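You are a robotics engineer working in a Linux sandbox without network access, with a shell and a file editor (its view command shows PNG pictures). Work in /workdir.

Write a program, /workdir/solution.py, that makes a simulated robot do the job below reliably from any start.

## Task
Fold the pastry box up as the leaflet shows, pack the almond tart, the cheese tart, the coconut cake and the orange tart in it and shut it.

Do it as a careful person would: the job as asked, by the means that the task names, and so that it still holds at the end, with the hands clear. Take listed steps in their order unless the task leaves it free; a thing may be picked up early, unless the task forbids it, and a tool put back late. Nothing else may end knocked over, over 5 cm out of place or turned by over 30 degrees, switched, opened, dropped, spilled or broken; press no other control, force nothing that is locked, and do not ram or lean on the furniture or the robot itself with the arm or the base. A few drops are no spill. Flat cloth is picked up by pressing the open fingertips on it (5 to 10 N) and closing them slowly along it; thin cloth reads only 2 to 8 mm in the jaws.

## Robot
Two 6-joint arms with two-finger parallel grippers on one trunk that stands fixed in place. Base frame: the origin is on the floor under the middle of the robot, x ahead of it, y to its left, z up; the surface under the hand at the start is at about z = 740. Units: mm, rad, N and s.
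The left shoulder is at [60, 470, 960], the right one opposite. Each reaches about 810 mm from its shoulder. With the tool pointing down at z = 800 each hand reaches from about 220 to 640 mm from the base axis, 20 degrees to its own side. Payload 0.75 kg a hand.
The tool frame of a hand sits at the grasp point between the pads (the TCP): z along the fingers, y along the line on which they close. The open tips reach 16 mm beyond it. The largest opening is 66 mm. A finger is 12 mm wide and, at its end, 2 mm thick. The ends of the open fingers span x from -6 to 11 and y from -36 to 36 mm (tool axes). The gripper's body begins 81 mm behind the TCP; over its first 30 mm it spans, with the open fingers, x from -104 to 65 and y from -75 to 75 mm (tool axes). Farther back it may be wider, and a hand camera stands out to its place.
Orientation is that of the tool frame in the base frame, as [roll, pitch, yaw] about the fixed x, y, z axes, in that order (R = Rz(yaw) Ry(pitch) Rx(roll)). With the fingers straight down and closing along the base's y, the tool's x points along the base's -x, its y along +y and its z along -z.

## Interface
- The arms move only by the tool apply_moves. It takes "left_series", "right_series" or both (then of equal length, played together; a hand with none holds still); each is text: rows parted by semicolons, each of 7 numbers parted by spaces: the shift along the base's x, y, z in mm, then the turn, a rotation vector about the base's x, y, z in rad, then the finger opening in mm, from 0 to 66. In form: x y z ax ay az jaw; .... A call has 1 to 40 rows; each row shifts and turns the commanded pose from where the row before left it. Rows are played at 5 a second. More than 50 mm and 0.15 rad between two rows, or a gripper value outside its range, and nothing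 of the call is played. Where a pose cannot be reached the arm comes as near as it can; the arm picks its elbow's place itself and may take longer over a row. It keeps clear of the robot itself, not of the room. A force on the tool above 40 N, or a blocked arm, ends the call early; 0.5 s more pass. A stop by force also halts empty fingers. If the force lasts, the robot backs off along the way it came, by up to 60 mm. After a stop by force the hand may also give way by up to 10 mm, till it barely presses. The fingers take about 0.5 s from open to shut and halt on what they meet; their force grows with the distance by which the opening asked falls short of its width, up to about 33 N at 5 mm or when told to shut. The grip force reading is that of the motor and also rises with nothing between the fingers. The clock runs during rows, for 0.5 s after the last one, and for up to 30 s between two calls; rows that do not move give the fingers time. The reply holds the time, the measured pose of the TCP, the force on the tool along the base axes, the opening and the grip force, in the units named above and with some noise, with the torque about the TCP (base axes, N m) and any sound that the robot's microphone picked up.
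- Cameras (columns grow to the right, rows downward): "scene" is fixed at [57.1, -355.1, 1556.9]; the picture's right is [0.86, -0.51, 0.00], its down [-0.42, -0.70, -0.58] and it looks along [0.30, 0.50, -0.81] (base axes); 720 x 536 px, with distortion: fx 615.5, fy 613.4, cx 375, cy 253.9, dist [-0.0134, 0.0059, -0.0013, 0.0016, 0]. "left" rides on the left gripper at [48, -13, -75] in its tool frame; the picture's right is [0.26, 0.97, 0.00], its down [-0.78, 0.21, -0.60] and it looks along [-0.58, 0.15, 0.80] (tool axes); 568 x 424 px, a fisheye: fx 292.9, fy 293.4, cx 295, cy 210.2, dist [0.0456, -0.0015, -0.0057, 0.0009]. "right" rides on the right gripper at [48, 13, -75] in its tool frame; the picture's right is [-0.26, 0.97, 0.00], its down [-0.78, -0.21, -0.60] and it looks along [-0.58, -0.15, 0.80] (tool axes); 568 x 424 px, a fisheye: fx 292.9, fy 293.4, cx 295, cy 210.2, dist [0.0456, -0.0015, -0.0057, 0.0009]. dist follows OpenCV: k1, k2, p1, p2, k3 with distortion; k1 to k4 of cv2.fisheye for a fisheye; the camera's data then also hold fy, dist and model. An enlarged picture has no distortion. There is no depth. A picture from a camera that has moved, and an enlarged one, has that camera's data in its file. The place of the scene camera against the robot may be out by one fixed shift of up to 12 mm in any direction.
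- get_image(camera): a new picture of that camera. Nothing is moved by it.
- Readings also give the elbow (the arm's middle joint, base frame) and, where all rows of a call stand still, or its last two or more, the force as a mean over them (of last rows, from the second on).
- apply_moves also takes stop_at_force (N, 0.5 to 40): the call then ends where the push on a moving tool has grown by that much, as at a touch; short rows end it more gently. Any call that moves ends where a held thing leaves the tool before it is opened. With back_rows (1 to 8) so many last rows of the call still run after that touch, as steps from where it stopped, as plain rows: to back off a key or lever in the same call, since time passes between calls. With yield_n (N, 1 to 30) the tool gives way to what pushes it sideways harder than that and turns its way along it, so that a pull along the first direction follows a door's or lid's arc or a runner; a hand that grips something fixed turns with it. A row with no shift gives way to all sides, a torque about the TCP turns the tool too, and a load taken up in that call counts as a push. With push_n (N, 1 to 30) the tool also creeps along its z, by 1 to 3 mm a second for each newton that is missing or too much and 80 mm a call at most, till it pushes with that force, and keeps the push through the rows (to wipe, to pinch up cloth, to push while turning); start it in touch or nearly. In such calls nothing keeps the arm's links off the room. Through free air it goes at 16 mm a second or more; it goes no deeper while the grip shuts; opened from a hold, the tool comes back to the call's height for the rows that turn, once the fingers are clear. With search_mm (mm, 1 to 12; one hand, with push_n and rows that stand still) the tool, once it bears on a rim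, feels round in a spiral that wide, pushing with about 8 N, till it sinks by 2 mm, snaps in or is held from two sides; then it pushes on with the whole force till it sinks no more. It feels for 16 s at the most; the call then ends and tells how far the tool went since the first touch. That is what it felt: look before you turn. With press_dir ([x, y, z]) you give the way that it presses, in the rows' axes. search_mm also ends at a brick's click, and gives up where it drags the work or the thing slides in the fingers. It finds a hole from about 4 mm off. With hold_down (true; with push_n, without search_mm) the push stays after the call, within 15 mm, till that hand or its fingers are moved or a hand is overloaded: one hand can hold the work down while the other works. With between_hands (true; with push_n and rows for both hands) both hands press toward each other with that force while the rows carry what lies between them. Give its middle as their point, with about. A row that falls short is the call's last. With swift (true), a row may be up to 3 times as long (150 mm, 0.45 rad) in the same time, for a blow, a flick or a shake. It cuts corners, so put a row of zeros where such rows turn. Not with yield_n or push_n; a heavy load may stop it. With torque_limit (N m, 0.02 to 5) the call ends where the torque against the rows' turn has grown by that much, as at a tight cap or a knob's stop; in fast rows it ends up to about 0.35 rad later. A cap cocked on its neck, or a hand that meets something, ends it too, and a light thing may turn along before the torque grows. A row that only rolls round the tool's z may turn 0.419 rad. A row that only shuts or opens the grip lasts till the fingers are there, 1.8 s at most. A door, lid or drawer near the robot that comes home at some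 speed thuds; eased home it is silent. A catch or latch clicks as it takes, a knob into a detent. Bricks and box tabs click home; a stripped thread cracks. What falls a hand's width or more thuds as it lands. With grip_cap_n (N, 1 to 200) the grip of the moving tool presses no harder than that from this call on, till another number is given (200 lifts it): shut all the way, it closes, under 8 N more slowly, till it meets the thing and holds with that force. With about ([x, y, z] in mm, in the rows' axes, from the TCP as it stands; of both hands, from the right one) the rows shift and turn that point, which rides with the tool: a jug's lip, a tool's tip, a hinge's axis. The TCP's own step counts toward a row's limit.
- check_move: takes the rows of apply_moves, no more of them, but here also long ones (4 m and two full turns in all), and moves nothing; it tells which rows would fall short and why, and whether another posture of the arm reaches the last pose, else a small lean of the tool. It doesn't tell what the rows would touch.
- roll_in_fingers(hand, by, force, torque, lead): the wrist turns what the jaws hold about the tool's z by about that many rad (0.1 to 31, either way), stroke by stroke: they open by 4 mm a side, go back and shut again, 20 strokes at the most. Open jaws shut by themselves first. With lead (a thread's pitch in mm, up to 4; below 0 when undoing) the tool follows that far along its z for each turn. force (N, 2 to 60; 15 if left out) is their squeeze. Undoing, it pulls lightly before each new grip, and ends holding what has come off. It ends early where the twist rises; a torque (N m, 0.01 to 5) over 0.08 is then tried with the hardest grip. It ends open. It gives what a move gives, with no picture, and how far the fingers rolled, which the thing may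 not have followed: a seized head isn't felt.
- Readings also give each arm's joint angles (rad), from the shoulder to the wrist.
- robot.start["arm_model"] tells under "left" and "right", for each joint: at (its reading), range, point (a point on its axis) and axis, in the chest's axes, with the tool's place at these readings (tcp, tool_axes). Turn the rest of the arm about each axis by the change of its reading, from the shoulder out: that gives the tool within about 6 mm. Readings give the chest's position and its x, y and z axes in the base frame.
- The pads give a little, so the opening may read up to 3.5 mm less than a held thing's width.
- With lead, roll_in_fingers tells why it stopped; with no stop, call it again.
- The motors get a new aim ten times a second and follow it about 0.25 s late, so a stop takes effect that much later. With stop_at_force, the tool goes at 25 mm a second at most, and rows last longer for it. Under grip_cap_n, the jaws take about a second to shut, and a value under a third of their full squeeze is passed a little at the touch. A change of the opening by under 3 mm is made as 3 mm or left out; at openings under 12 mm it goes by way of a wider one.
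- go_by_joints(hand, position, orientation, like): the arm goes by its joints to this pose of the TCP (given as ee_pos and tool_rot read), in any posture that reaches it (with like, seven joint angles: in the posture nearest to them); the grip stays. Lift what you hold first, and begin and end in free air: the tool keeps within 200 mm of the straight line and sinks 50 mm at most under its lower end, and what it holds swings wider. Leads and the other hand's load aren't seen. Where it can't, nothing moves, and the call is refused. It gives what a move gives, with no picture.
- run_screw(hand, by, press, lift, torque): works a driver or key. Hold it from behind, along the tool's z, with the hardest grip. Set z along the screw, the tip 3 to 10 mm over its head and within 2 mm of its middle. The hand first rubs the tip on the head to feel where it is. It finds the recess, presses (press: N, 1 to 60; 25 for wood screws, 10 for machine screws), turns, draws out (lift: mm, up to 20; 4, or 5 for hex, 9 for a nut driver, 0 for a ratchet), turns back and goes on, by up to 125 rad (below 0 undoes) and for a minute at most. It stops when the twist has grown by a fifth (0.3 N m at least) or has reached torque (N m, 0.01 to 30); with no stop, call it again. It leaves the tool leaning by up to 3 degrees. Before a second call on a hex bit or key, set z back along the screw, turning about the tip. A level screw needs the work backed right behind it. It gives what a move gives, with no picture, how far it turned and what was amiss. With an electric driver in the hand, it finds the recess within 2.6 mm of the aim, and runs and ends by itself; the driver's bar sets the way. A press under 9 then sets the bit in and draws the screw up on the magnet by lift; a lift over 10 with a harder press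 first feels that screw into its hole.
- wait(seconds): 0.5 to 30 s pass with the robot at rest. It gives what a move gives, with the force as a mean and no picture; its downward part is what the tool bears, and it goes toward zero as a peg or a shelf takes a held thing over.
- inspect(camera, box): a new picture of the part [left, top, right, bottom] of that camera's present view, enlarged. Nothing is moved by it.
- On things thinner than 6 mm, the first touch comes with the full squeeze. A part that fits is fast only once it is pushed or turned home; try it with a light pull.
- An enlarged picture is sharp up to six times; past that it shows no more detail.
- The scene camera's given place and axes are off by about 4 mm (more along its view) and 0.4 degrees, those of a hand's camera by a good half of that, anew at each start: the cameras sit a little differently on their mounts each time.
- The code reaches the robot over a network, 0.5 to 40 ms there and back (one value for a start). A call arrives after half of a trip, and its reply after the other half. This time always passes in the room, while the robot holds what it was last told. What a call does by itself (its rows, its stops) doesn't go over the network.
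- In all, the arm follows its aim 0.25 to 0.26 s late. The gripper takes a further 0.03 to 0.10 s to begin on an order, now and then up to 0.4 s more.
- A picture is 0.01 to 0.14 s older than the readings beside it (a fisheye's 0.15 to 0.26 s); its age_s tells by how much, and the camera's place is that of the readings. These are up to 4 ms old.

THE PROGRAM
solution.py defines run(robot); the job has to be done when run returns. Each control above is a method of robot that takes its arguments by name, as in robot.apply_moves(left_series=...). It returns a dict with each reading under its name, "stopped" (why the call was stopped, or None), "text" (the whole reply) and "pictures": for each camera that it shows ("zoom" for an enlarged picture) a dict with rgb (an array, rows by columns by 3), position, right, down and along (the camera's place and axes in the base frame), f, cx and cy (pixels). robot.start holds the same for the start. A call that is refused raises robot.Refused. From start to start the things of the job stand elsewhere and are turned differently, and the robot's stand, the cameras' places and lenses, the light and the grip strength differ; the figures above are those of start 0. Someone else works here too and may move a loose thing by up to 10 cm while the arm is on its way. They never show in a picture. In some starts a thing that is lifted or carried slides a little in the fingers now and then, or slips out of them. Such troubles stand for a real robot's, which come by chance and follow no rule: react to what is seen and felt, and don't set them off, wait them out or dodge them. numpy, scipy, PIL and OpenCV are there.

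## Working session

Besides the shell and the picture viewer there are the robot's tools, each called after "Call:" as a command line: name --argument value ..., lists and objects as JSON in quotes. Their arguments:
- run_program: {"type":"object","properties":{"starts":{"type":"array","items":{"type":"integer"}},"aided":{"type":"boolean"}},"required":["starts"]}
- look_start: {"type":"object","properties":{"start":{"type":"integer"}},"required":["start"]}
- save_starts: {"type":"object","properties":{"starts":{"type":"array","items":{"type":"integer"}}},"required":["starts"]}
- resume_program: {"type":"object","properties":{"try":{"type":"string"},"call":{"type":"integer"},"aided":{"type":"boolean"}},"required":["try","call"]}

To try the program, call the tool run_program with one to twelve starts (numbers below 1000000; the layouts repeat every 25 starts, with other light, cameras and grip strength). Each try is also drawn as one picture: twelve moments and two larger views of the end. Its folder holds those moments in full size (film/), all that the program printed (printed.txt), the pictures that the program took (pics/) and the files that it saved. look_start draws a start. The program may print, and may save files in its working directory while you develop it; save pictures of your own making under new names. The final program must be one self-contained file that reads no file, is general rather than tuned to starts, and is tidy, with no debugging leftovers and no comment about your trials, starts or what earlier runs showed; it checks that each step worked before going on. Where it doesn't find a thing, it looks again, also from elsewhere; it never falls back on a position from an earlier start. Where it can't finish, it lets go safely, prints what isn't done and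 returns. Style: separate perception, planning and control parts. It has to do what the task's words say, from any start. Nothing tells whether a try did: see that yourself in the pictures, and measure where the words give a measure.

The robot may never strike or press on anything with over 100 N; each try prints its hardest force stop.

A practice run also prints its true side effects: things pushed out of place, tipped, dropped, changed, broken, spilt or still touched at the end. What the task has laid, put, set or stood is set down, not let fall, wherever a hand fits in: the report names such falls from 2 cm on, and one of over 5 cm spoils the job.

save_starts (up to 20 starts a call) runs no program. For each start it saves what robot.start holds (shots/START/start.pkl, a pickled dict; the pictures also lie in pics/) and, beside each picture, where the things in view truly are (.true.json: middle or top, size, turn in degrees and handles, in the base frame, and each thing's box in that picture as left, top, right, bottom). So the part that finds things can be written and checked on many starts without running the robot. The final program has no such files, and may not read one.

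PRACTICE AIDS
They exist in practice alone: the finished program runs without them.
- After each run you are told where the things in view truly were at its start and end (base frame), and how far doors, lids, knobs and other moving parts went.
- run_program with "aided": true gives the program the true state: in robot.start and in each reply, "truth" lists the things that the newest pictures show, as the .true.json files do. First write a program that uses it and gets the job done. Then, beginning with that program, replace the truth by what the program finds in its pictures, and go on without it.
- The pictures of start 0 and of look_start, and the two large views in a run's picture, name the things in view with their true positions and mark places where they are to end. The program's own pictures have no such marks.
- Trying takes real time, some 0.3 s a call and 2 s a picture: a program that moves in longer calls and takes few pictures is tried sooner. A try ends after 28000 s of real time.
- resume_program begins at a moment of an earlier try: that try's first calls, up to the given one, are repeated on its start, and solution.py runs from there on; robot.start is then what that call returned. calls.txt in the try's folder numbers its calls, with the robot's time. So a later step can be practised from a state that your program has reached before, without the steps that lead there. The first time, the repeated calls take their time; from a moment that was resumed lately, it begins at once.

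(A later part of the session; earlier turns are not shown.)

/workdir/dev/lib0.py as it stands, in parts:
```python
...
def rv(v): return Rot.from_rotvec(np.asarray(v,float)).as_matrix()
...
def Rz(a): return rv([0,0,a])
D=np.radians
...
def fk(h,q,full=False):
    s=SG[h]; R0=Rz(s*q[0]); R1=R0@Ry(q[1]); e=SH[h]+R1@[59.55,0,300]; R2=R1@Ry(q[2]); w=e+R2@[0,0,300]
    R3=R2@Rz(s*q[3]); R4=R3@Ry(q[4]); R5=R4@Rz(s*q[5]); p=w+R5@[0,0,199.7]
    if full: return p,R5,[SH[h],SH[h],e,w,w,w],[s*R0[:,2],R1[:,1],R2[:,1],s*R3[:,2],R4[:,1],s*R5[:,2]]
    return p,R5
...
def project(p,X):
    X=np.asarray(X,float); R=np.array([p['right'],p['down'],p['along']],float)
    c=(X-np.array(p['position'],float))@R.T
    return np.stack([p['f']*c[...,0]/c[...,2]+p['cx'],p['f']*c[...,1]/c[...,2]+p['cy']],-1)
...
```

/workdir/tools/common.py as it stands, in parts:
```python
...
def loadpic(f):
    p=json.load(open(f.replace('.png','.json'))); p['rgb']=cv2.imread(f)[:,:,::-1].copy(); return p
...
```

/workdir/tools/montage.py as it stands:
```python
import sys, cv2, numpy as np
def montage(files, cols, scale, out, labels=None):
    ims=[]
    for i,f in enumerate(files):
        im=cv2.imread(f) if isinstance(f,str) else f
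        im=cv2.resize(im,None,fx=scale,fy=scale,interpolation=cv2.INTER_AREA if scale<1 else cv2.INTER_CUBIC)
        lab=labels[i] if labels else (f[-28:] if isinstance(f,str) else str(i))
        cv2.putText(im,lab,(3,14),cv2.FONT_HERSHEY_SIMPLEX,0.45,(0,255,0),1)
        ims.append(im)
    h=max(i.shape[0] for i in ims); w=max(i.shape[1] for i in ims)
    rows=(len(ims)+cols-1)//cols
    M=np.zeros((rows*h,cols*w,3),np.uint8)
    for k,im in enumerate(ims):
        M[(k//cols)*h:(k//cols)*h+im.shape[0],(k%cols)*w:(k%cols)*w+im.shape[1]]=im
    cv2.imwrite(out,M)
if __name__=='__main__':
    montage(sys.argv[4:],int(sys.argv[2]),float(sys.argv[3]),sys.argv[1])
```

Call:
run_program --starts '[3]' --aided true

```text
start 3: the program ran to its end; ended at 93 s after 75 calls; force stops 0; side effects: none; picture: runs/004_start3/film.png
truly, at the start (base frame, mm): pastry box middle [356.0, 138.0, 741.0], turned -75.0 degrees; almond tart middle [341.0, -297.0, 755.0], turned 82.0 degrees; pastry box inside top [360.0, 139.0, 743.0], turned -75.0 degrees; cheese tart middle [430.0, -310.0, 755.0], turned 122.0 degrees; coconut cake middle [355.0, -198.0, 755.0], turned 162.0 degrees; orange tart middle [444.0, -211.0, 755.0], turned -158.0 degrees; small baking tray middle [392.0, -254.0, 745.0], turned -8.0 degrees; red staff t-shirt middle [438.0, -487.0, 784.0], its own corners (two of the hem, then the upper outer ends) [[429.0, -393.0, 744.0], [457.0, -497.0, 742.0], [308.0, -406.0, 752.0], [497.0, -417.0, 741.0]], the middle of its top edge [405.0, -598.0, 745.0], 12% lying open; pastry box right front ear middle [293.0, -3.0, 741.0], turned to -0.0 degrees (shut 90.0, open 0.0); pastry box front wall middle [262.0, 113.0, 741.0], turned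 to 0.0 degrees (shut 90.0, open 0.0); pastry box right outer wall middle [387.0, 18.0, 741.0], turned to 0.0 degrees (shut 90.0, open 0.0); pastry box right wall top middle [396.0, -15.0, 741.0], turned to 0.0 degrees (shut 90.0, open 0.0); pastry box right inner wall middle [404.0, -47.0, 741.0], turned to 0.0 degrees (shut 90.0, open 0.0); pastry box right back ear middle [479.0, 46.0, 741.0], turned to 0.0 degrees (shut 90.0, open 0.0); pastry box left front ear middle [233.0, 229.0, 741.0], turned to -0.0 degrees (shut 90.0, open 0.0); pastry box back wall middle [450.0, 162.0, 741.0], turned to -0.0 degrees (shut 90.0, open 0.0)
truly, at the end (base frame, mm): pastry box middle [356.0, 138.0, 741.0], turned -75.0 degrees; almond tart middle [341.0, -297.0, 755.0], turned 82.0 degrees; pastry box inside top [360.0, 139.0, 743.0], turned -75.0 degrees; cheese tart middle [430.0, -310.0, 755.0], turned 122.0 degrees; coconut cake middle [355.0, -198.0, 755.0], turned 162.0 degrees; orange tart middle [444.0, -211.0, 755.0], turned -158.0 degrees; pastry box right back ear middle [479.0, 46.0, 741.0], turned to 0.0 degrees (shut 90.0, open 0.0); pastry box right outer wall middle [387.0, 18.0, 741.0], turned to 0.0 degrees (shut 90.0, open 0.0); pastry box right wall top middle [396.0, -15.0, 741.0], turned to 0.0 degrees (shut 90.0, open 0.0); pastry box right inner wall middle [404.0, -47.0, 741.0], turned to 0.0 degrees (shut 90.0, open 0.0); pastry box back wall middle [450.0, 162.0, 741.0], turned to -0.0 degrees (shut 90.0, open 0.0); pastry box right front ear middle [293.0, -3.0, 741.0], turned to -0.0 degrees (shut 90.0, open 0.0); pastry box right lid wing middle [570.0, 85.0, 741.0], turned to 0.0 degrees (shut 90.0, open 0.0); pastry box front wall middle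 [262.0, 113.0, 741.0], turned to 0.0 degrees (shut 90.0, open 0.0); pastry box lid middle [542.0, 186.0, 741.0], turned to 0.0 degrees (shut 90.0, open 0.0); pastry box left back ear middle [418.0, 278.0, 741.0], turned to 0.0 degrees (shut 90.0, open 0.0)
truly, parts that move: pastry box right front ear turns from 90 (shut) to 0 (open) degrees: -0 at the start, -0 to -0 on the way, -0 at the end; pastry box front wall turns from 90 (shut) to 0 (open) degrees: 0 at the start, 0 to 0 on the way, 0 at the end; pastry box right outer wall turns from 90 (shut) to 0 (open) degrees: 0 at the start, 0 to 0 on the way, 0 at the end; pastry box right wall top turns from 90 (shut) to 0 (open) degrees: 0 at the start, 0 to 0 on the way, 0 at the end; pastry box right inner wall turns from 90 (shut) to 0 (open) degrees: 0 at the start, 0 to 0 on the way, 0 at the end; pastry box right back ear turns from 90 (shut) to 0 (open) degrees: 0 at the start, 0 to 0 on the way, 0 at the end; pastry box left front ear turns from 90 (shut) to 0 (open) degrees: -0 at the start, -0 to -0 on the way, -0 at the end; pastry box back wall turns from 90 (shut) to 0 (open) degrees: -0 at the start, -0 to -0 on the way, -0 at the end

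39  right p [379.8  16.5 875.5] err [-0.2 -3.5 -4.5] rot [-0.3  0.7 -0.4] F [-12.7, -19.8, -1.3] jaw 66.0 0.0
   fk [ 0.2 -0.6 -0.3] [-0.36, -0.57, 2.04, 0.4, -0.75, 0.05]
41  right p [376.7  75.2 857. ] err [ -3.3  -4.8 -23. ] rot [-1.5  1.3  0.3] F [15.3, 25.5, -2.4] jaw 66.0 0.1
   fk [-0.4  0.3 -0. ] [-0.08, 1.21, 1.7, 0.61, -0.93, -0.68]
43  right p [377.1  95.6 826.7] err [ -2.9  -4.4 -23.3] rot [-1.6  1.3  0.3] F [11.0, 18.3, -6.9] jaw 66.0 0.1
   fk [ 0.1 -0.6 -0.4] [-0.18, 1.83, 0.5, 1.43, -0.25, -1.45]
45  right p [376.8  96.  827.8] err [ -3.2  -4.  -22.2] rot [-1.7  1.2  0.7] F [7.4, 16.5, -9.1] jaw 66.0 0.0
   fk [ 0.8 -0.2  0.6] [-0.24, 1.76, 0.19, -45.16, 0.35, 44.74]
47  right p [377.2  96.8 844.5] err [-2.8 -3.2 -5.5] rot [-0.6 -1.5  0.7] F [-10.0, -12.5, 1.9] jaw 66.0 0.1
   fk [-0.1  0.1 -0.2] [0.35, -0.36, 1.88, -1.11, -1.78, -0.46]
49  right p [376.7  95.7 873.3] err [ -3.3  -4.3 -26.7] rot [-1.5  1.   1.9] F [1.4, 1.8, -7.7] jaw 66.0 0.1
   fk [ 0.8 -0.1  0.7] [-0.45, 1.78, 1.2, 2.98, -0.66, -4.42]
51  right p [381.1  97.4 847.1] err [ 1.1 -2.6 -2.9] rot [-1.3  0.7  1.8] F [-2.9, -5.7, 3.3] jaw 66.0 0.1
   fk [ 0.  -0.3  0.5] [-0.62, 0.5, -1.1, 1.47, 2.52, -3.07]
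53  right p [337.9  77.1 846.5] err [-2.1 -2.9 -3.5] rot [0.2 0.6 2.3] F [-6.9, -10.7, 2.5] jaw 66.0 0.0
   fk [-0.3  0.1  0.5] [-0.44, 0.21, 0.31, 1.73, 0.95, -3.52]
55  right p [418.9  54.1 843.4] err [-1.1 -5.9 -6.6] rot [-0.3 -0.3  1.9] F [-8.8, -16.4, 1.5] jaw 66.0 0.0
   fk [ 0.2 -0.2 -0. ] [-0.45, -1.12, 3.49, 0.22, -2.81, -1.89]
57  right p [380.1  17.9 875.6] err [ 0.1 -2.1 -4.4] rot [-0.7  2.5  1.2] F [-14.2, -19.5, -1.1] jaw 66.0 0.0
   fk [-0.6  0.2 -0.3] [-0.65, 3.21, -5.35, 1.72, 4.17, -1.77]
call 59 STOP None ['right hand out of reach, approached as far as the arm can: row 16 (row 16: the arm is stretched; short by 8.0 mm and 0.122 rad)']
60  left p [419.   53.  903.9] err [-1.   3.   3.9] rot [-13.4   8.   -1.9] F [-3.7, 6.6, 6.1] jaw 66.0 0.1
64  left p [418.4  51.9 903.7] err [-1.6  1.9  3.7] rot [-13.1   7.7  -2.3] F [-3.8, 4.5, 3.9] jaw 0.0 18.3
call 68 STOP None ['left hand out of reach, approached as far as the arm can: row 9 (row 9: joint 6 at its end (1 is at the shoulder); short by 2.0 mm and 0.122 rad)']
68  left p [419.9  52.6 903.7] err [-0.1  2.6  3.7] rot [ 16.9 -11.    0.3] F [-3.5, 7.7, 6.0] jaw 0.0 18.1
72  left p [419.6  49.  902.6] err [-0.4 -1.   2.6] rot [ 16.4 -10.7  -1.6] F [1.8, -4.9, -3.3] jaw 30.4 0.1
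real 94.88124227523804 sim 93.1
```

```bash
cd /workdir; head -40 runs/004_start3/printed.txt | cut -c1-150; ls runs/004_start3; python3 tools/montage.py /tmp/m1.png 3 0.75 $(ls runs/004_start3/pics/*.png | tail -12)
```

```text
/workdir/runs/004_start3 True
2  left p [399.4 154.2 946.2] err [-0.6  4.2 -3.8] rot [0.2 0.7 0.2] F [11.7, -9.2, 1.4] jaw 66.0 0.1
   fk [ 0.5  0.5 -0.1] [-0.58, 0.0, 0.76, 0.4, -0.05, -0.46]
4  left p [398.5 150.9 885. ] err [-1.5  0.9  5. ] rot [-0.5  0.9  0.2] F [-0.9, -0.6, 4.3] jaw 66.0 0.0
   fk [-0.2 -0.2  0.4] [-0.35, -0.54, -0.21, 1.09, 1.06, -0.56]
6  left p [377.4 124.7 882. ] err [-2.6  4.7  2. ] rot [0.1 1.7 0.4] F [-7.5, 7.2, 1.6] jaw 66.0 0.0
   fk [ 0.1 -0.   0.4] [-0.64, -0.37, 0.15, 1.2, 1.39, -0.76]
8  left p [377.1 123.8 882.8] err [-2.9  3.8  2.8] rot [1.  1.8 0.3] F [-5.5, 6.3, 0.9] jaw 66.0 0.0
   fk [ 0.2  0.1 -0.3] [-0.35, 0.26, -0.94, 0.69, 2.71, -0.34]
10  left p [376.6 141.8 875. ] err [-3.4  1.8 -5. ] rot [2.6 1.9 0.2] F [7.5, -9.2, -3.7] jaw 66.0 0.1
   fk [ 0.6  0.  -0.2] [0.3, 1.77, -1.86, -0.52, 3.2, 0.62]
12  left p [375.3 159.8 846.9] err [-4.7 -0.2 -3.1] rot [ 0.8  2.2 -1.3] F [10.8, -7.0, -4.7] jaw 66.0 0.1
   fk [-0.2  0.2  0.1] [-0.0, 0.88, -1.07, -1.23, 2.7, 0.95]
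14  left p [378.  220.8 855.3] err [-2.   0.8  5.3] rot [-0.   1.3 -0.9] F [5.6, -2.9, -1.6] jaw 66.0 0.1
   fk [-0.3 -0.  -0. ] [-0.25, -0.54, -0.71, -2.52, 1.62, 2.66]
call 16 STOP None ['left hand out of reach, approached as far as the arm can: row 10 (row 10: joint 6 at its end (1 is at the shoulder); short by 2.0 
16  left p [373.5 205.7 848.2] err [-6.5  5.7 -1.8] rot [ 1.  15.8 12.8] F [1.2, -0.4, -6.1] jaw 66.0 0.1
   fk [0.6 0.1 0.1] [-1.19, 0.89, -1.17, -3.35, 4.29, -338.33]
18  left p [376.6 187.4 850.3] err [-3.4  7.4  0.3] rot [-6.3  5.1 13.8] F [-2.1, 3.0, -5.0] jaw 66.0 0.1
   fk [0.2 0.1 0.1] [-0.66, -1.21, 2.19, 2.84, -1.67, 12.66]
20  left p [380.  182.1 856.4] err [0.  2.1 6.4] rot [-4.5  7.  13.4] F [2.3, -2.4, 1.0] jaw 66.0 0.0
   fk [-0. -0. -0.] [0.97, -1.6, 0.75, -0.28, -2.64, 16.73]
22  left p [418.3 156.5 854.3] err [-1.7  6.5  4.3] rot [-7.5 -1.8 13.7] F [-6.1, 9.9, 2.0] jaw 66.0 0.0
   fk [-0.2  0.  -0.5] [0.33, -1.27, 2.03, -3.45, -0.18, 18.76]
24  left p [378.  154.8 854.3] err [-2.   4.8  4.3] rot [ 7.  -2.  14.2] F [-12.4, 9.4, 0.4] jaw 66.0 0.1
   fk [-0.1 -0.2  0.4] [0.32, -2.1, 2.4, -1.42, -1.5, 16.07]
26  left p [377.8 155.  846.5] err [-2.2  5.  -3.5] rot [ 2.9 -0.9 15.6] F [10.9, -11.0, -3.8] jaw 66.0 0.0
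   fk [-0.   0.3  0.3] [0.78, 0.45, -0.02, -2.69, 1.37, 17.72]
28  left p [377.8 156.2 853. ] err [-2.2  6.2  3. ] rot [ 3.5  0.4 15.5] F [-6.6, 6.7, -1.4] jaw 66.0 0.2
   fk [ 0.2 -0.   0.4] [0.38, 0.45, -1.46, -1.89, 3.95, 16.72]
30  left p [377.3 154.3 854.6] err [-2.7  4.3  4.6] rot [ 2.9 -6.1 13.8] F [-9.6, 11.9, 0.0] jaw 66.0 0.0
   fk [-0.3 -0.3 -0.1] [0.38, 0.59, -1.16, -0.87, 3.25, 15.24]
32  left p [496.8 203.1 853.1] err [-3.2  3.1  3.1] rot [ 0.2 -1.8 15.7] F [-13.1, 8.5, 0.0] jaw 66.0 0.0
   fk [-0.1 -0.1 -0.2] [0.38, -1.92, 2.93, -1.32, -2.19, 16.48]
34  left p [400.4 149.2 943.4] err [ 0.4 -0.8 -6.6] rot [ 1.  -1.  15.6] F [5.5, -6.7, -5.1] jaw 66.0 0.0
   fk [-0.1 -0.1  0.1] [0.62, 0.58, 0.36, -1.38, -0.74, 16.44]
real 46.50351047515869 sim 45.2
37  right p [377.3   1.5 947. ] err [-2.7  1.5 -3. ] rot [-0.3  0.1  0.2] F [-14.5, -19.4, -4.3] jaw 66.0 0.1
   fk [-0.4 -0.  -0. ] [0.34, 0.27, 0.06, 0.0, 0.09, 0.06]
39  right p [379.8  16.5 875.5] err [-0.2 -3.5 -4.5] rot [-0.3  0.7 -0.4] F [-12.7, -19.8, -1.3] jaw 66.0 0.0
calls.txt
film
film.png
log.pkl
pics
printed.txt
solution.py
```

View /tmp/m1.png

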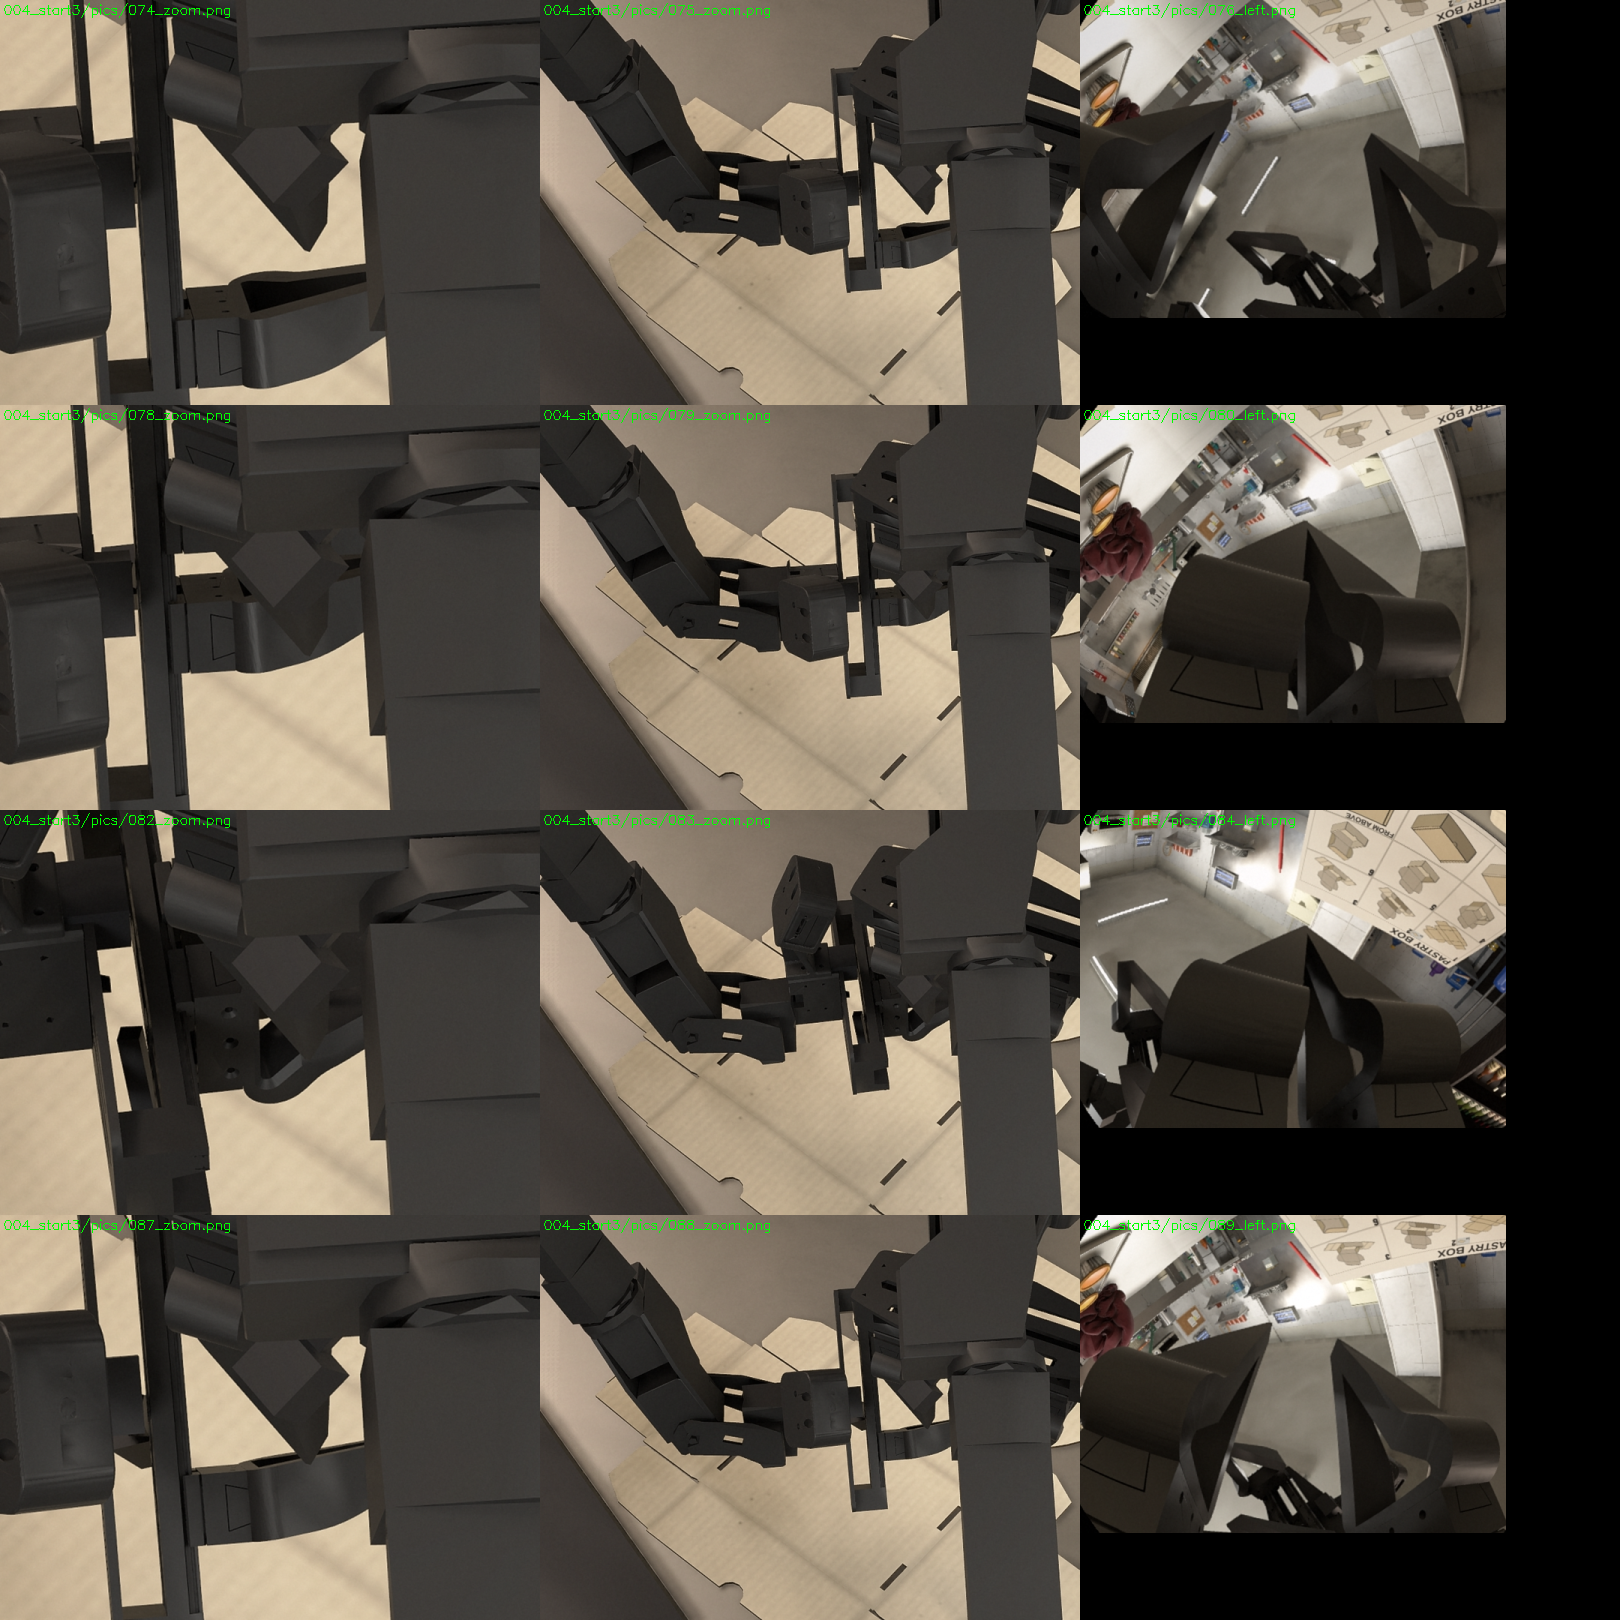

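```bash
cd /workdir; ls runs/004_start3/pics/*.png | xargs -n1 basename | tr '\n' ' '; python3 tools/montage.py /tmp/m1.png 5 0.5 $(ls runs/004_start3/pics/*.png | sed -n '4,28p')
```

```text
000_left.png 000_right.png 000_scene.png 003_left.png 006_left.png 008_left.png 010_left.png 013_left.png 015_left.png 018_left.png 020_left.png 023_left.png 025_left.png 028_left.png 030_left.png 032_left.png 035_left.png 037_left.png 040_left.png 042_left.png 046_right.png 048_right.png 050_right.png 053_right.png 055_right.png 057_right.png 060_right.png 062_right.png 065_right.png 067_right.png 070_right.png 074_zoom.png 075_zoom.png 076_left.png 078_zoom.png 079_zoom.png 080_left.png 082_zoom.png 083_zoom.png 084_left.png 087_zoom.png 088_zoom.png 089_left.png 
```

View /tmp/m1.png

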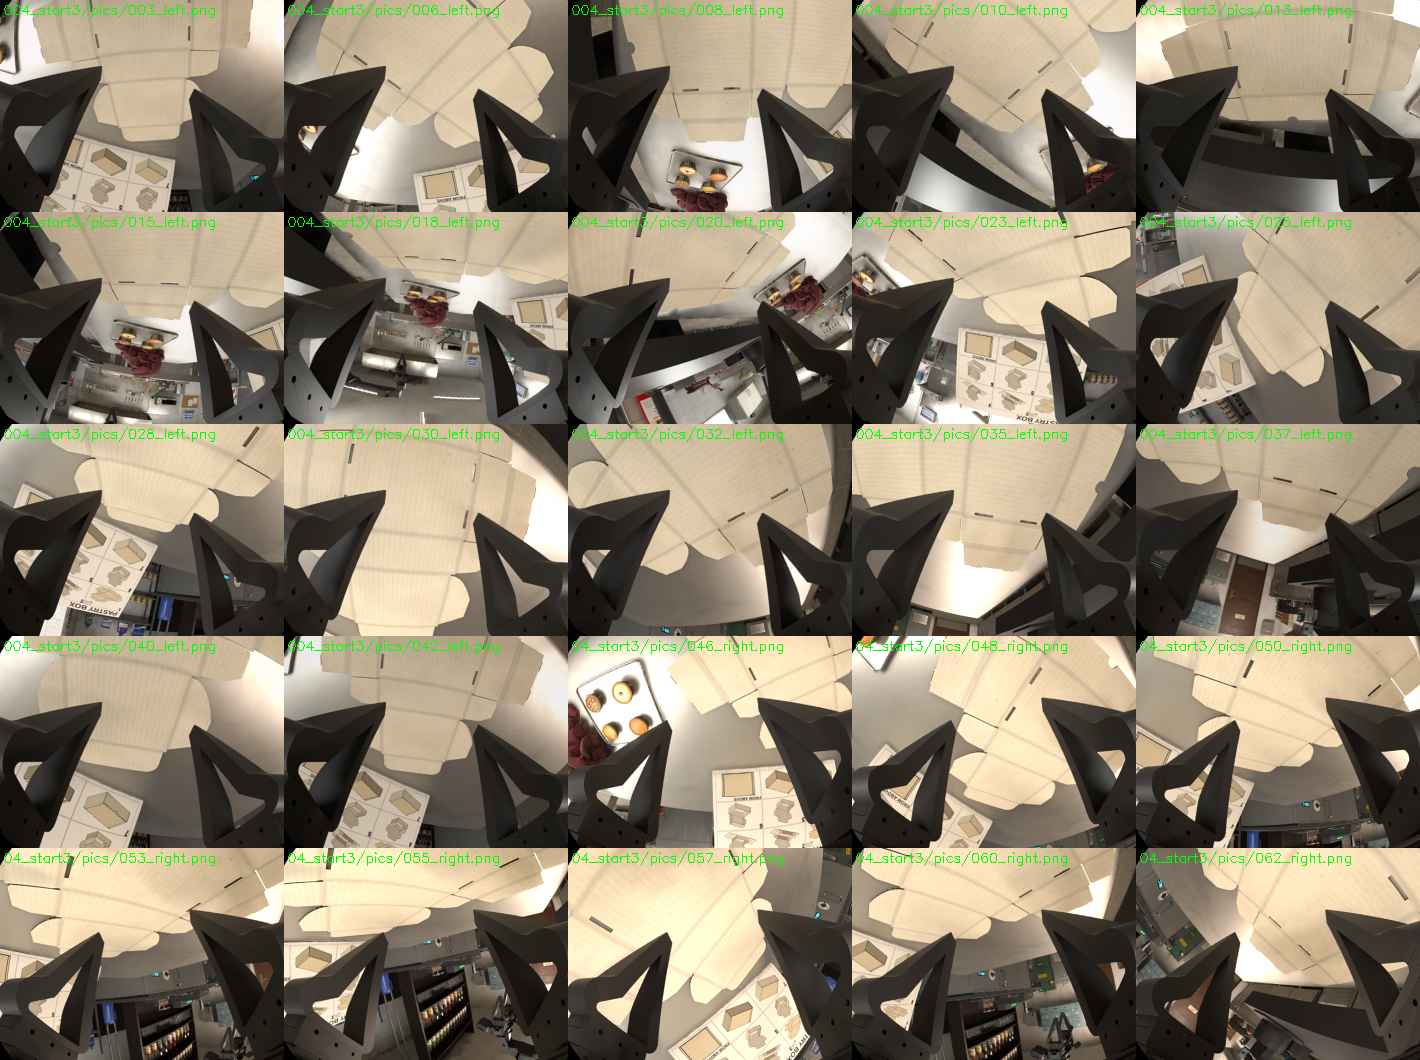

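```bash
cd /workdir; cat > dev/flatfit.py <<'E'
import sys; sys.path[:0]=['/workdir/tools','/workdir/dev']
from lib0 import *
import common as C, cv2
from scipy.optimize import least_squares
from scipy import ndimage as ndi
half=[(310.5,0),(310.5,58),(308,67.5),(301,75),(291,77.6),(256.6,77.6),(256.6,82.5),(250,82.5),(232.5,134),(186,134),(157,115),(143,104),(134.5,92.5),(130.5,82),(127.6,82),(127.6,90.3),(125.7,90.3),(123.4,127.4),(110,152.3),(73.7,152.3),(70,149),(68.2,149),(68.2,154.4),(64,154.4),(61.2,219.8),(0,219.8)]
half+=[(-61.2,219.8),(-64,154.4),(-68.2,154.4),(-68.2,149),(-70,149),(-73.7,152.3),(-110,152.3),(-123.4,127.4),(-125.7,90.3),(-127.2,90.3),(-127.2,10.5),(-120,7.5),(-116.7,0)]
OUT=np.array(half+[(x,-y) for x,y in half[-2:0:-1]])
def samples(poly,step=3,sign=1):
    P=[];N=[];I=[]
    for i,(a,b) in enumerate(zip(poly,np.roll(poly,-1,0))):
        L=np.linalg.norm(b-a)
        if L<7: continue
        n=int((L-3)//step)+1; d=(b-a)/L
        for t in np.linspace(2,L-2,n): P.append(a+d*t); N.append(sign*np.array([d[1],-d[0]])); I.append(i)
    return np.array(P),np.array(N),np.array(I)
P2,N2,I2=samples(OUT)
k=~((abs(P2[:,1])>219)&(abs(abs(P2[:,0])-35)<16)); P2,N2,I2=P2[k],N2[k],I2[k]
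def withpose(p,x,about):
    q=dict(p); R=rv(x[3:6]); q['position']=about+R@(np.array(p['position'])-about)+x[:3]
    for k in('right','down','along'): q[k]=R@np.array(p[k])
    return q
def fitcam(p,c,ang,about,draw=None,ztop=742.8,x0=None,ranges=(40,30,20,12,8,5,4,3)):
    R=Rz(ang); P=np.c_[P2,np.zeros(len(P2))]@R.T+[c[0],c[1],ztop]; N=np.c_[N2,np.zeros(len(P2))]@R.T
    im=cv2.GaussianBlur(p['rgb'].astype(np.float32),(0,0),0.7); L=im.mean(2); ch=(im[...,0]-im[...,2])/(L+40)
    dark=cv2.dilate(cv2.erode((L<55).astype(np.uint8),np.ones((5,5))),np.ones((11,11)))
    x=np.zeros(6) if x0 is None else x0; H,W=L.shape
    for rg in ranges:
        q=withpose(p,x,about); uv=C.project(q,P); T=np.cross([0,0,1],N); t=C.project(q,P+T)-uv; t/=np.linalg.norm(t,axis=1)[:,None]
        n=np.c_[t[:,1],-t[:,0]]; n*=np.sign(((C.project(q,P+N)-uv)*n).sum(1))[:,None]
        st=1 if rg>8 else .25; s=np.arange(-rg-4,rg+4.01,st); S=(uv[:,None]+n[:,None]*s[None,:,None]).astype(np.float32)
        g=lambda I,sg: ndi.gaussian_filter1d(cv2.remap(I,S[...,0],S[...,1],cv2.INTER_LINEAR,borderMode=cv2.BORDER_REPLICATE),sg/st,axis=1,order=1)/st
        sc=np.maximum(-g(ch,2),0)*400 if rg>8 else np.abs(g(L,.5))+np.maximum(-g(ch,.5),0)*150
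        if rg>8: sc*=1-cv2.remap(dark,S[...,0],S[...,1],cv2.INTER_NEAREST)
        sc[:,abs(s)>rg]=0; j=sc.argmax(1); m=uv+n*s[j][:,None]
        ok=(sc.max(1)>3)&(m[:,0]>4)&(m[:,0]<W-5)&(m[:,1]>4)&(m[:,1]<H-5)
        ok[ok]&=dark[m[ok,1].astype(int),m[ok,0].astype(int)]==0
        f=lambda x: np.r_[((C.project(withpose(p,x,about),P[ok])-m[ok])*n[ok]).sum(1),x[:3]/40*rg/3,x[3:]/.3*rg/3]
        r=least_squares(f,x,loss='cauchy',f_scale=rg/6,x_scale=[1,1,1,.005,.005,.005]); x=r.x
    res=f(x)[:-6]
    if draw is not None:
        v=p['rgb'][:,:,::-1].copy()
        for a in C.project(withpose(p,x,about),P): cv2.circle(v,(int(round(a[0])),int(round(a[1]))),1,(0,0,255),-1)
        draw.append(v)
    sd=np.sqrt(np.diag(np.linalg.inv(r.jac.T@r.jac)))
    return x,np.median(abs(res)),(abs(res)<1).sum(),sd
if __name__=='__main__':
    import glob; from montage import montage
    run='/workdir/runs/004_start3'; log=[l for l in pickle.load(open(run+'/log.pkl','rb')) if l[1]!='go']
    fs=sorted(glob.glob(run+'/pics/*.png'))[3:]; dr=[]; out=[]
    for f,l in list(zip(fs,log))[:28]:
        h=l[1]; p=C.loadpic(f); tcp=np.array(l[3][h+'_ee_pos']); x,md,n,sd=fitcam(p,(355.7,138),D(14.6),tcp,dr)
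        q=np.delete(l[3][h+'_joint angles'],2); _,Rt,pts,ax=fk(h,q,True)
        J=np.array([np.r_[np.cross(a,tcp-o),a] for o,a in zip(pts,ax)]).T
        print(h,x[:3],np.degrees(x[3:]),'tool',Rt.T@x[:3],np.degrees(Rt.T@x[3:]),'%.2f'%md,n,'q',np.degrees(q).round(),'dq',np.degrees(np.linalg.solve(J,x)))
        out.append((h,q,x,n,l[2][h],l[3],sd))
    pickle.dump(out,open('/tmp/cal.pkl','wb'))
    montage(dr,6,0.5,'/tmp/m1.png')
E
python3 dev/flatfit.py
```

```text
left [-2.4  5.6 -3.2] [-0.7  1.3 -5. ] tool [2.3 5.6 3.3] [0.6 1.3 5. ] 0.24 256 q [43. 23. 79.  0. 78. 43.] dq [-0.9 -0.6  1.5  1.4 -0.4 -6.2]
left [-1.7  6.2 -2.8] [-0.6  1.1 -4.8] tool [5.6 3.3 2.8] [1.1 0.5 4.8] 0.22 240 q [43. 27. 86.  1. 68. -2.] dq [-0.9 -0.5  1.4  1.2 -0.4 -6.2]
left [-0.3  5.7 -2.9] [-0.4  1.1 -4.7] tool [ 5.7 -0.2  2.9] [ 1.1 -0.3  4.7] 0.20 175 q [ 47.  28.  84.   1.  69. -43.] dq [-0.9 -0.2  1.   1.1 -0.1 -6. ]
left [-0.4  5.4 -2.4] [-0.4  0.8 -4.5] tool [ 3.5 -4.   2.5] [ 0.3 -0.7  4.6] 0.20 208 q [ 47.  29.  83.   1.  70. -88.] dq [-0.7 -0.4  1.2  0.8 -0.5 -5.5]
left [ 0.2  3.4 -3. ] [-0.6  1.3 -4.6] tool [ 0.3 -3.3  3.1] [-0.4 -1.1  4.6] 0.23 189 q [  46.   28.   86.   -1.   69. -133.] dq [-0.8  0.1  0.5  1.1 -0.1 -5.8]
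left [ 0.3  4.  -2.6] [-0.9 -1.8 -3.8] tool [4.7 0.3 0.3] [ 0.3 -0.7  4.2] 0.25 181 q [ 33.  21. 111.  41.  41. -87.] dq [-0.9  0.2  0.7  1.7  0.1 -6.6]
left [ 2.9  2.7 -0.9] [-1.1 -3.6 -2.6] tool [ 2.4  2.9 -1.6] [-0.4 -1.   4.5] 0.22 231 q [  17.   19.  123.   72.   51. -130.] dq [-0.9  0.6  0.   1.2  0.7 -6.2]
left [ 4.4  1.6 -1.1] [-1.5 -2.5 -3.5] tool [ 4.8  0.5 -0.5] [-0.9 -0.9  4.4] 0.19 148 q [  23.   19.  119.   58.   46. -172.] dq [-1.1  1.  -0.6  1.3  1.2 -6.3]
left [-0.3  4.7 -4.7] [ 1.7 -0.9 -3.9] tool [4.4 4.5 2.3] [0.3 0.7 4.3] 0.24 226 q [ 41.  12. 126.  10.  12.   2.] dq [-0.9  0.4  0.5  4.1 -0.  -9. ]
left [ 1.3  1.  -1.9] [ 1.  -1.8 -3.5] tool [-1.7  1.3  1.4] [0.1 0.6 4. ] 0.24 186 q [ 36.  12. 129.  86.  13.  -9.] dq [-0.7  0.5 -0.1  1.2  1.1 -5.8]
left [ 0.8  5.7 -4.9] [ 2.9  1.1 -3.2] tool [0.3 6.  4.6] [-1.1  0.8  4.3] 0.22 184 q [ 51.  23. 106. -42.  38.  98.] dq [-0.7  0.4  0.1  1.2  0.3 -5.6]
left [5.7 7.7 9.6] [-5.9  2.4 -3. ] tool [ -3.5   7.1 -11. ] [3.4 3.4 5.1] 0.96 100 q [39. 38. 75. 14. 85. 51.] dq [-2.9 -1.2  0.9  3.9  0.4 -8.1]
left [-1.   2.  -3.2] [-0.   1.7 -4.2] tool [-1.1  1.8  3.2] [-1.3  0.8  4.3] 0.22 205 q [ 46.  28.  92.  -3.  62. 108.] dq [-0.6  0.5 -0.2  1.3  0.6 -5.5]
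left [-0.5  1.8 -3.2] [-0.3  1.5 -4.5] tool [-1.7  0.   3.3] [-1.3 -0.1  4.5] 0.22 152 q [ 45.  28.  91.  -2.  64. 152.] dq [-0.6  0.5 -0.1  1.2  0.3 -5.6]
left [ 0.2  2.5 -3.5] [-0.2  3.8 -3.6] tool [-0.5 -0.4  4.2] [-1.6 -0.3  4.9] 0.21 184 q [ 52.  41.  72. -16.  90. 160.] dq [-0.7  0.6 -0.4  1.1  0.5 -5.5]
left [-1.3  3.  -2.7] [-0.   1.5 -4.5] tool [0.5 3.2 2.7] [-0.2  1.5  4.5] 0.34 172 q [32. 37. 74. -1. 67. 48.] dq [-0.6  0.5 -0.3  1.   1.  -5.4]
left [-1.6  2.1 -3.1] [-0.   1.7 -4.7] tool [1.  2.4 3.1] [-0.4  1.5  4.8] 0.24 274 q [44. 24. 79. -1. 77. 60.] dq [-0.5  0.4 -0.   1.2  0.7 -5.5]
right [0.5 9.9 2.5] [-3.1 -3.7 -3.2] tool [-0.6  9.9 -2.6] [ 3.1 -3.6  3.2] 0.26 142 q [ 56.  52.  28.   0. 100.  56.] dq [  2.2   6.9 -13.8  -4.8   7.5   4.6]
right [-1.2  5.1  1.3] [-2.2 -3.5 -2. ] tool [-3.8  3.7 -1.3] [4.  0.1 2. ] 0.25 273 q [56. 57. 32.  0. 91. -3.] dq [ 1.8  1.6 -3.5 -4.   1.7  3.7]
right [-4.   5.3  1.2] [-1.4 -2.8 -0.9] tool [-2.9  6.1 -0.2] [ 3.2 -0.2 -0.1] 0.24 228 q [60. 52. 48.  1. 62. -1.] dq [ 1.7  0.5 -1.2 -4.2  0.4  3.6]
right [-11.    8.3   0.8] [-0.7 -1.6  0.9] tool [-1.8 13.7  0.5] [ 0.8 -0.2 -1.8] 0.22 215 q [61. 47. 71.  0. 25.  0.] dq [ 1.8  0.2 -0.5 -4.6  0.1  3.8]
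right [-15.5   9.8   0.5] [-0.4 -0.6  2.4] tool [-0.9 18.3  0.5] [-1.5  0.  -2. ] 0.11 271 q [61. 44. 83. -4. -1.  4.] dq [  1.5   0.1  -0.4 -22.8   0.3  21.7]
right [ 44.7 -95.6   9.8] [22.1 16.4  2.9] tool [-63.7 -64.9 -54.4] [-18.6  16.1  12.7] 1.30 81 q [59. 45. 71. 16. 25. 56.] dq [-17.8 -14.3  32.7  91.8 -19.7 -86.2]
right [-9.9  5.6 -3. ] [-1.1 -1.3  0.4] tool [ 0.2 11.1  3.8] [ 0.9  0.6 -1.3] 0.22 255 q [ 58.  43.  68.  17.  32. -25.] dq [ 1.6  0.2 -0.1 -3.7 -0.4  3.1]
right [-10.    2.2  -3.3] [-1.1 -1.1  0.7] tool [-9.5  4.6  1.9] [-0.6  0.8 -1.4] 0.22 188 q [  58.   46.   68.   18.   29. -107.] dq [ 1.3 -0.3  0.9 -3.  -0.6  2.2]
right [-7.5  3.  -3.7] [-2.5 -1.6  0.3] tool [-2.1  6.7  5.6] [ 0.7  2.8 -0.7] 0.21 170 q [ 56.  47.  64.  28.  52. -60.] dq [ 1.7  0.4 -1.  -4.3  0.6  3.6]
right [-5.8 10.2  4.5] [-0.5 -2.8  0. ] tool [-2.7 11.7 -3.7] [ 1.6 -2.1 -1. ] 0.21 211 q [ 60.  48.  61. -20.  45.  39.] dq [ 1.9  0.6 -1.4 -4.4  0.7  3.6]
right [-2.4  1.9  1.2] [-2.6 -3.4 -2.3] tool [-3.1  0.  -1.1] [0.2 4.2 2.4] 0.25 257 q [ 56.  61.  25.   2.  96. -85.] dq [ 1.7  0.8 -1.8 -4.1  1.1  3.7]
```

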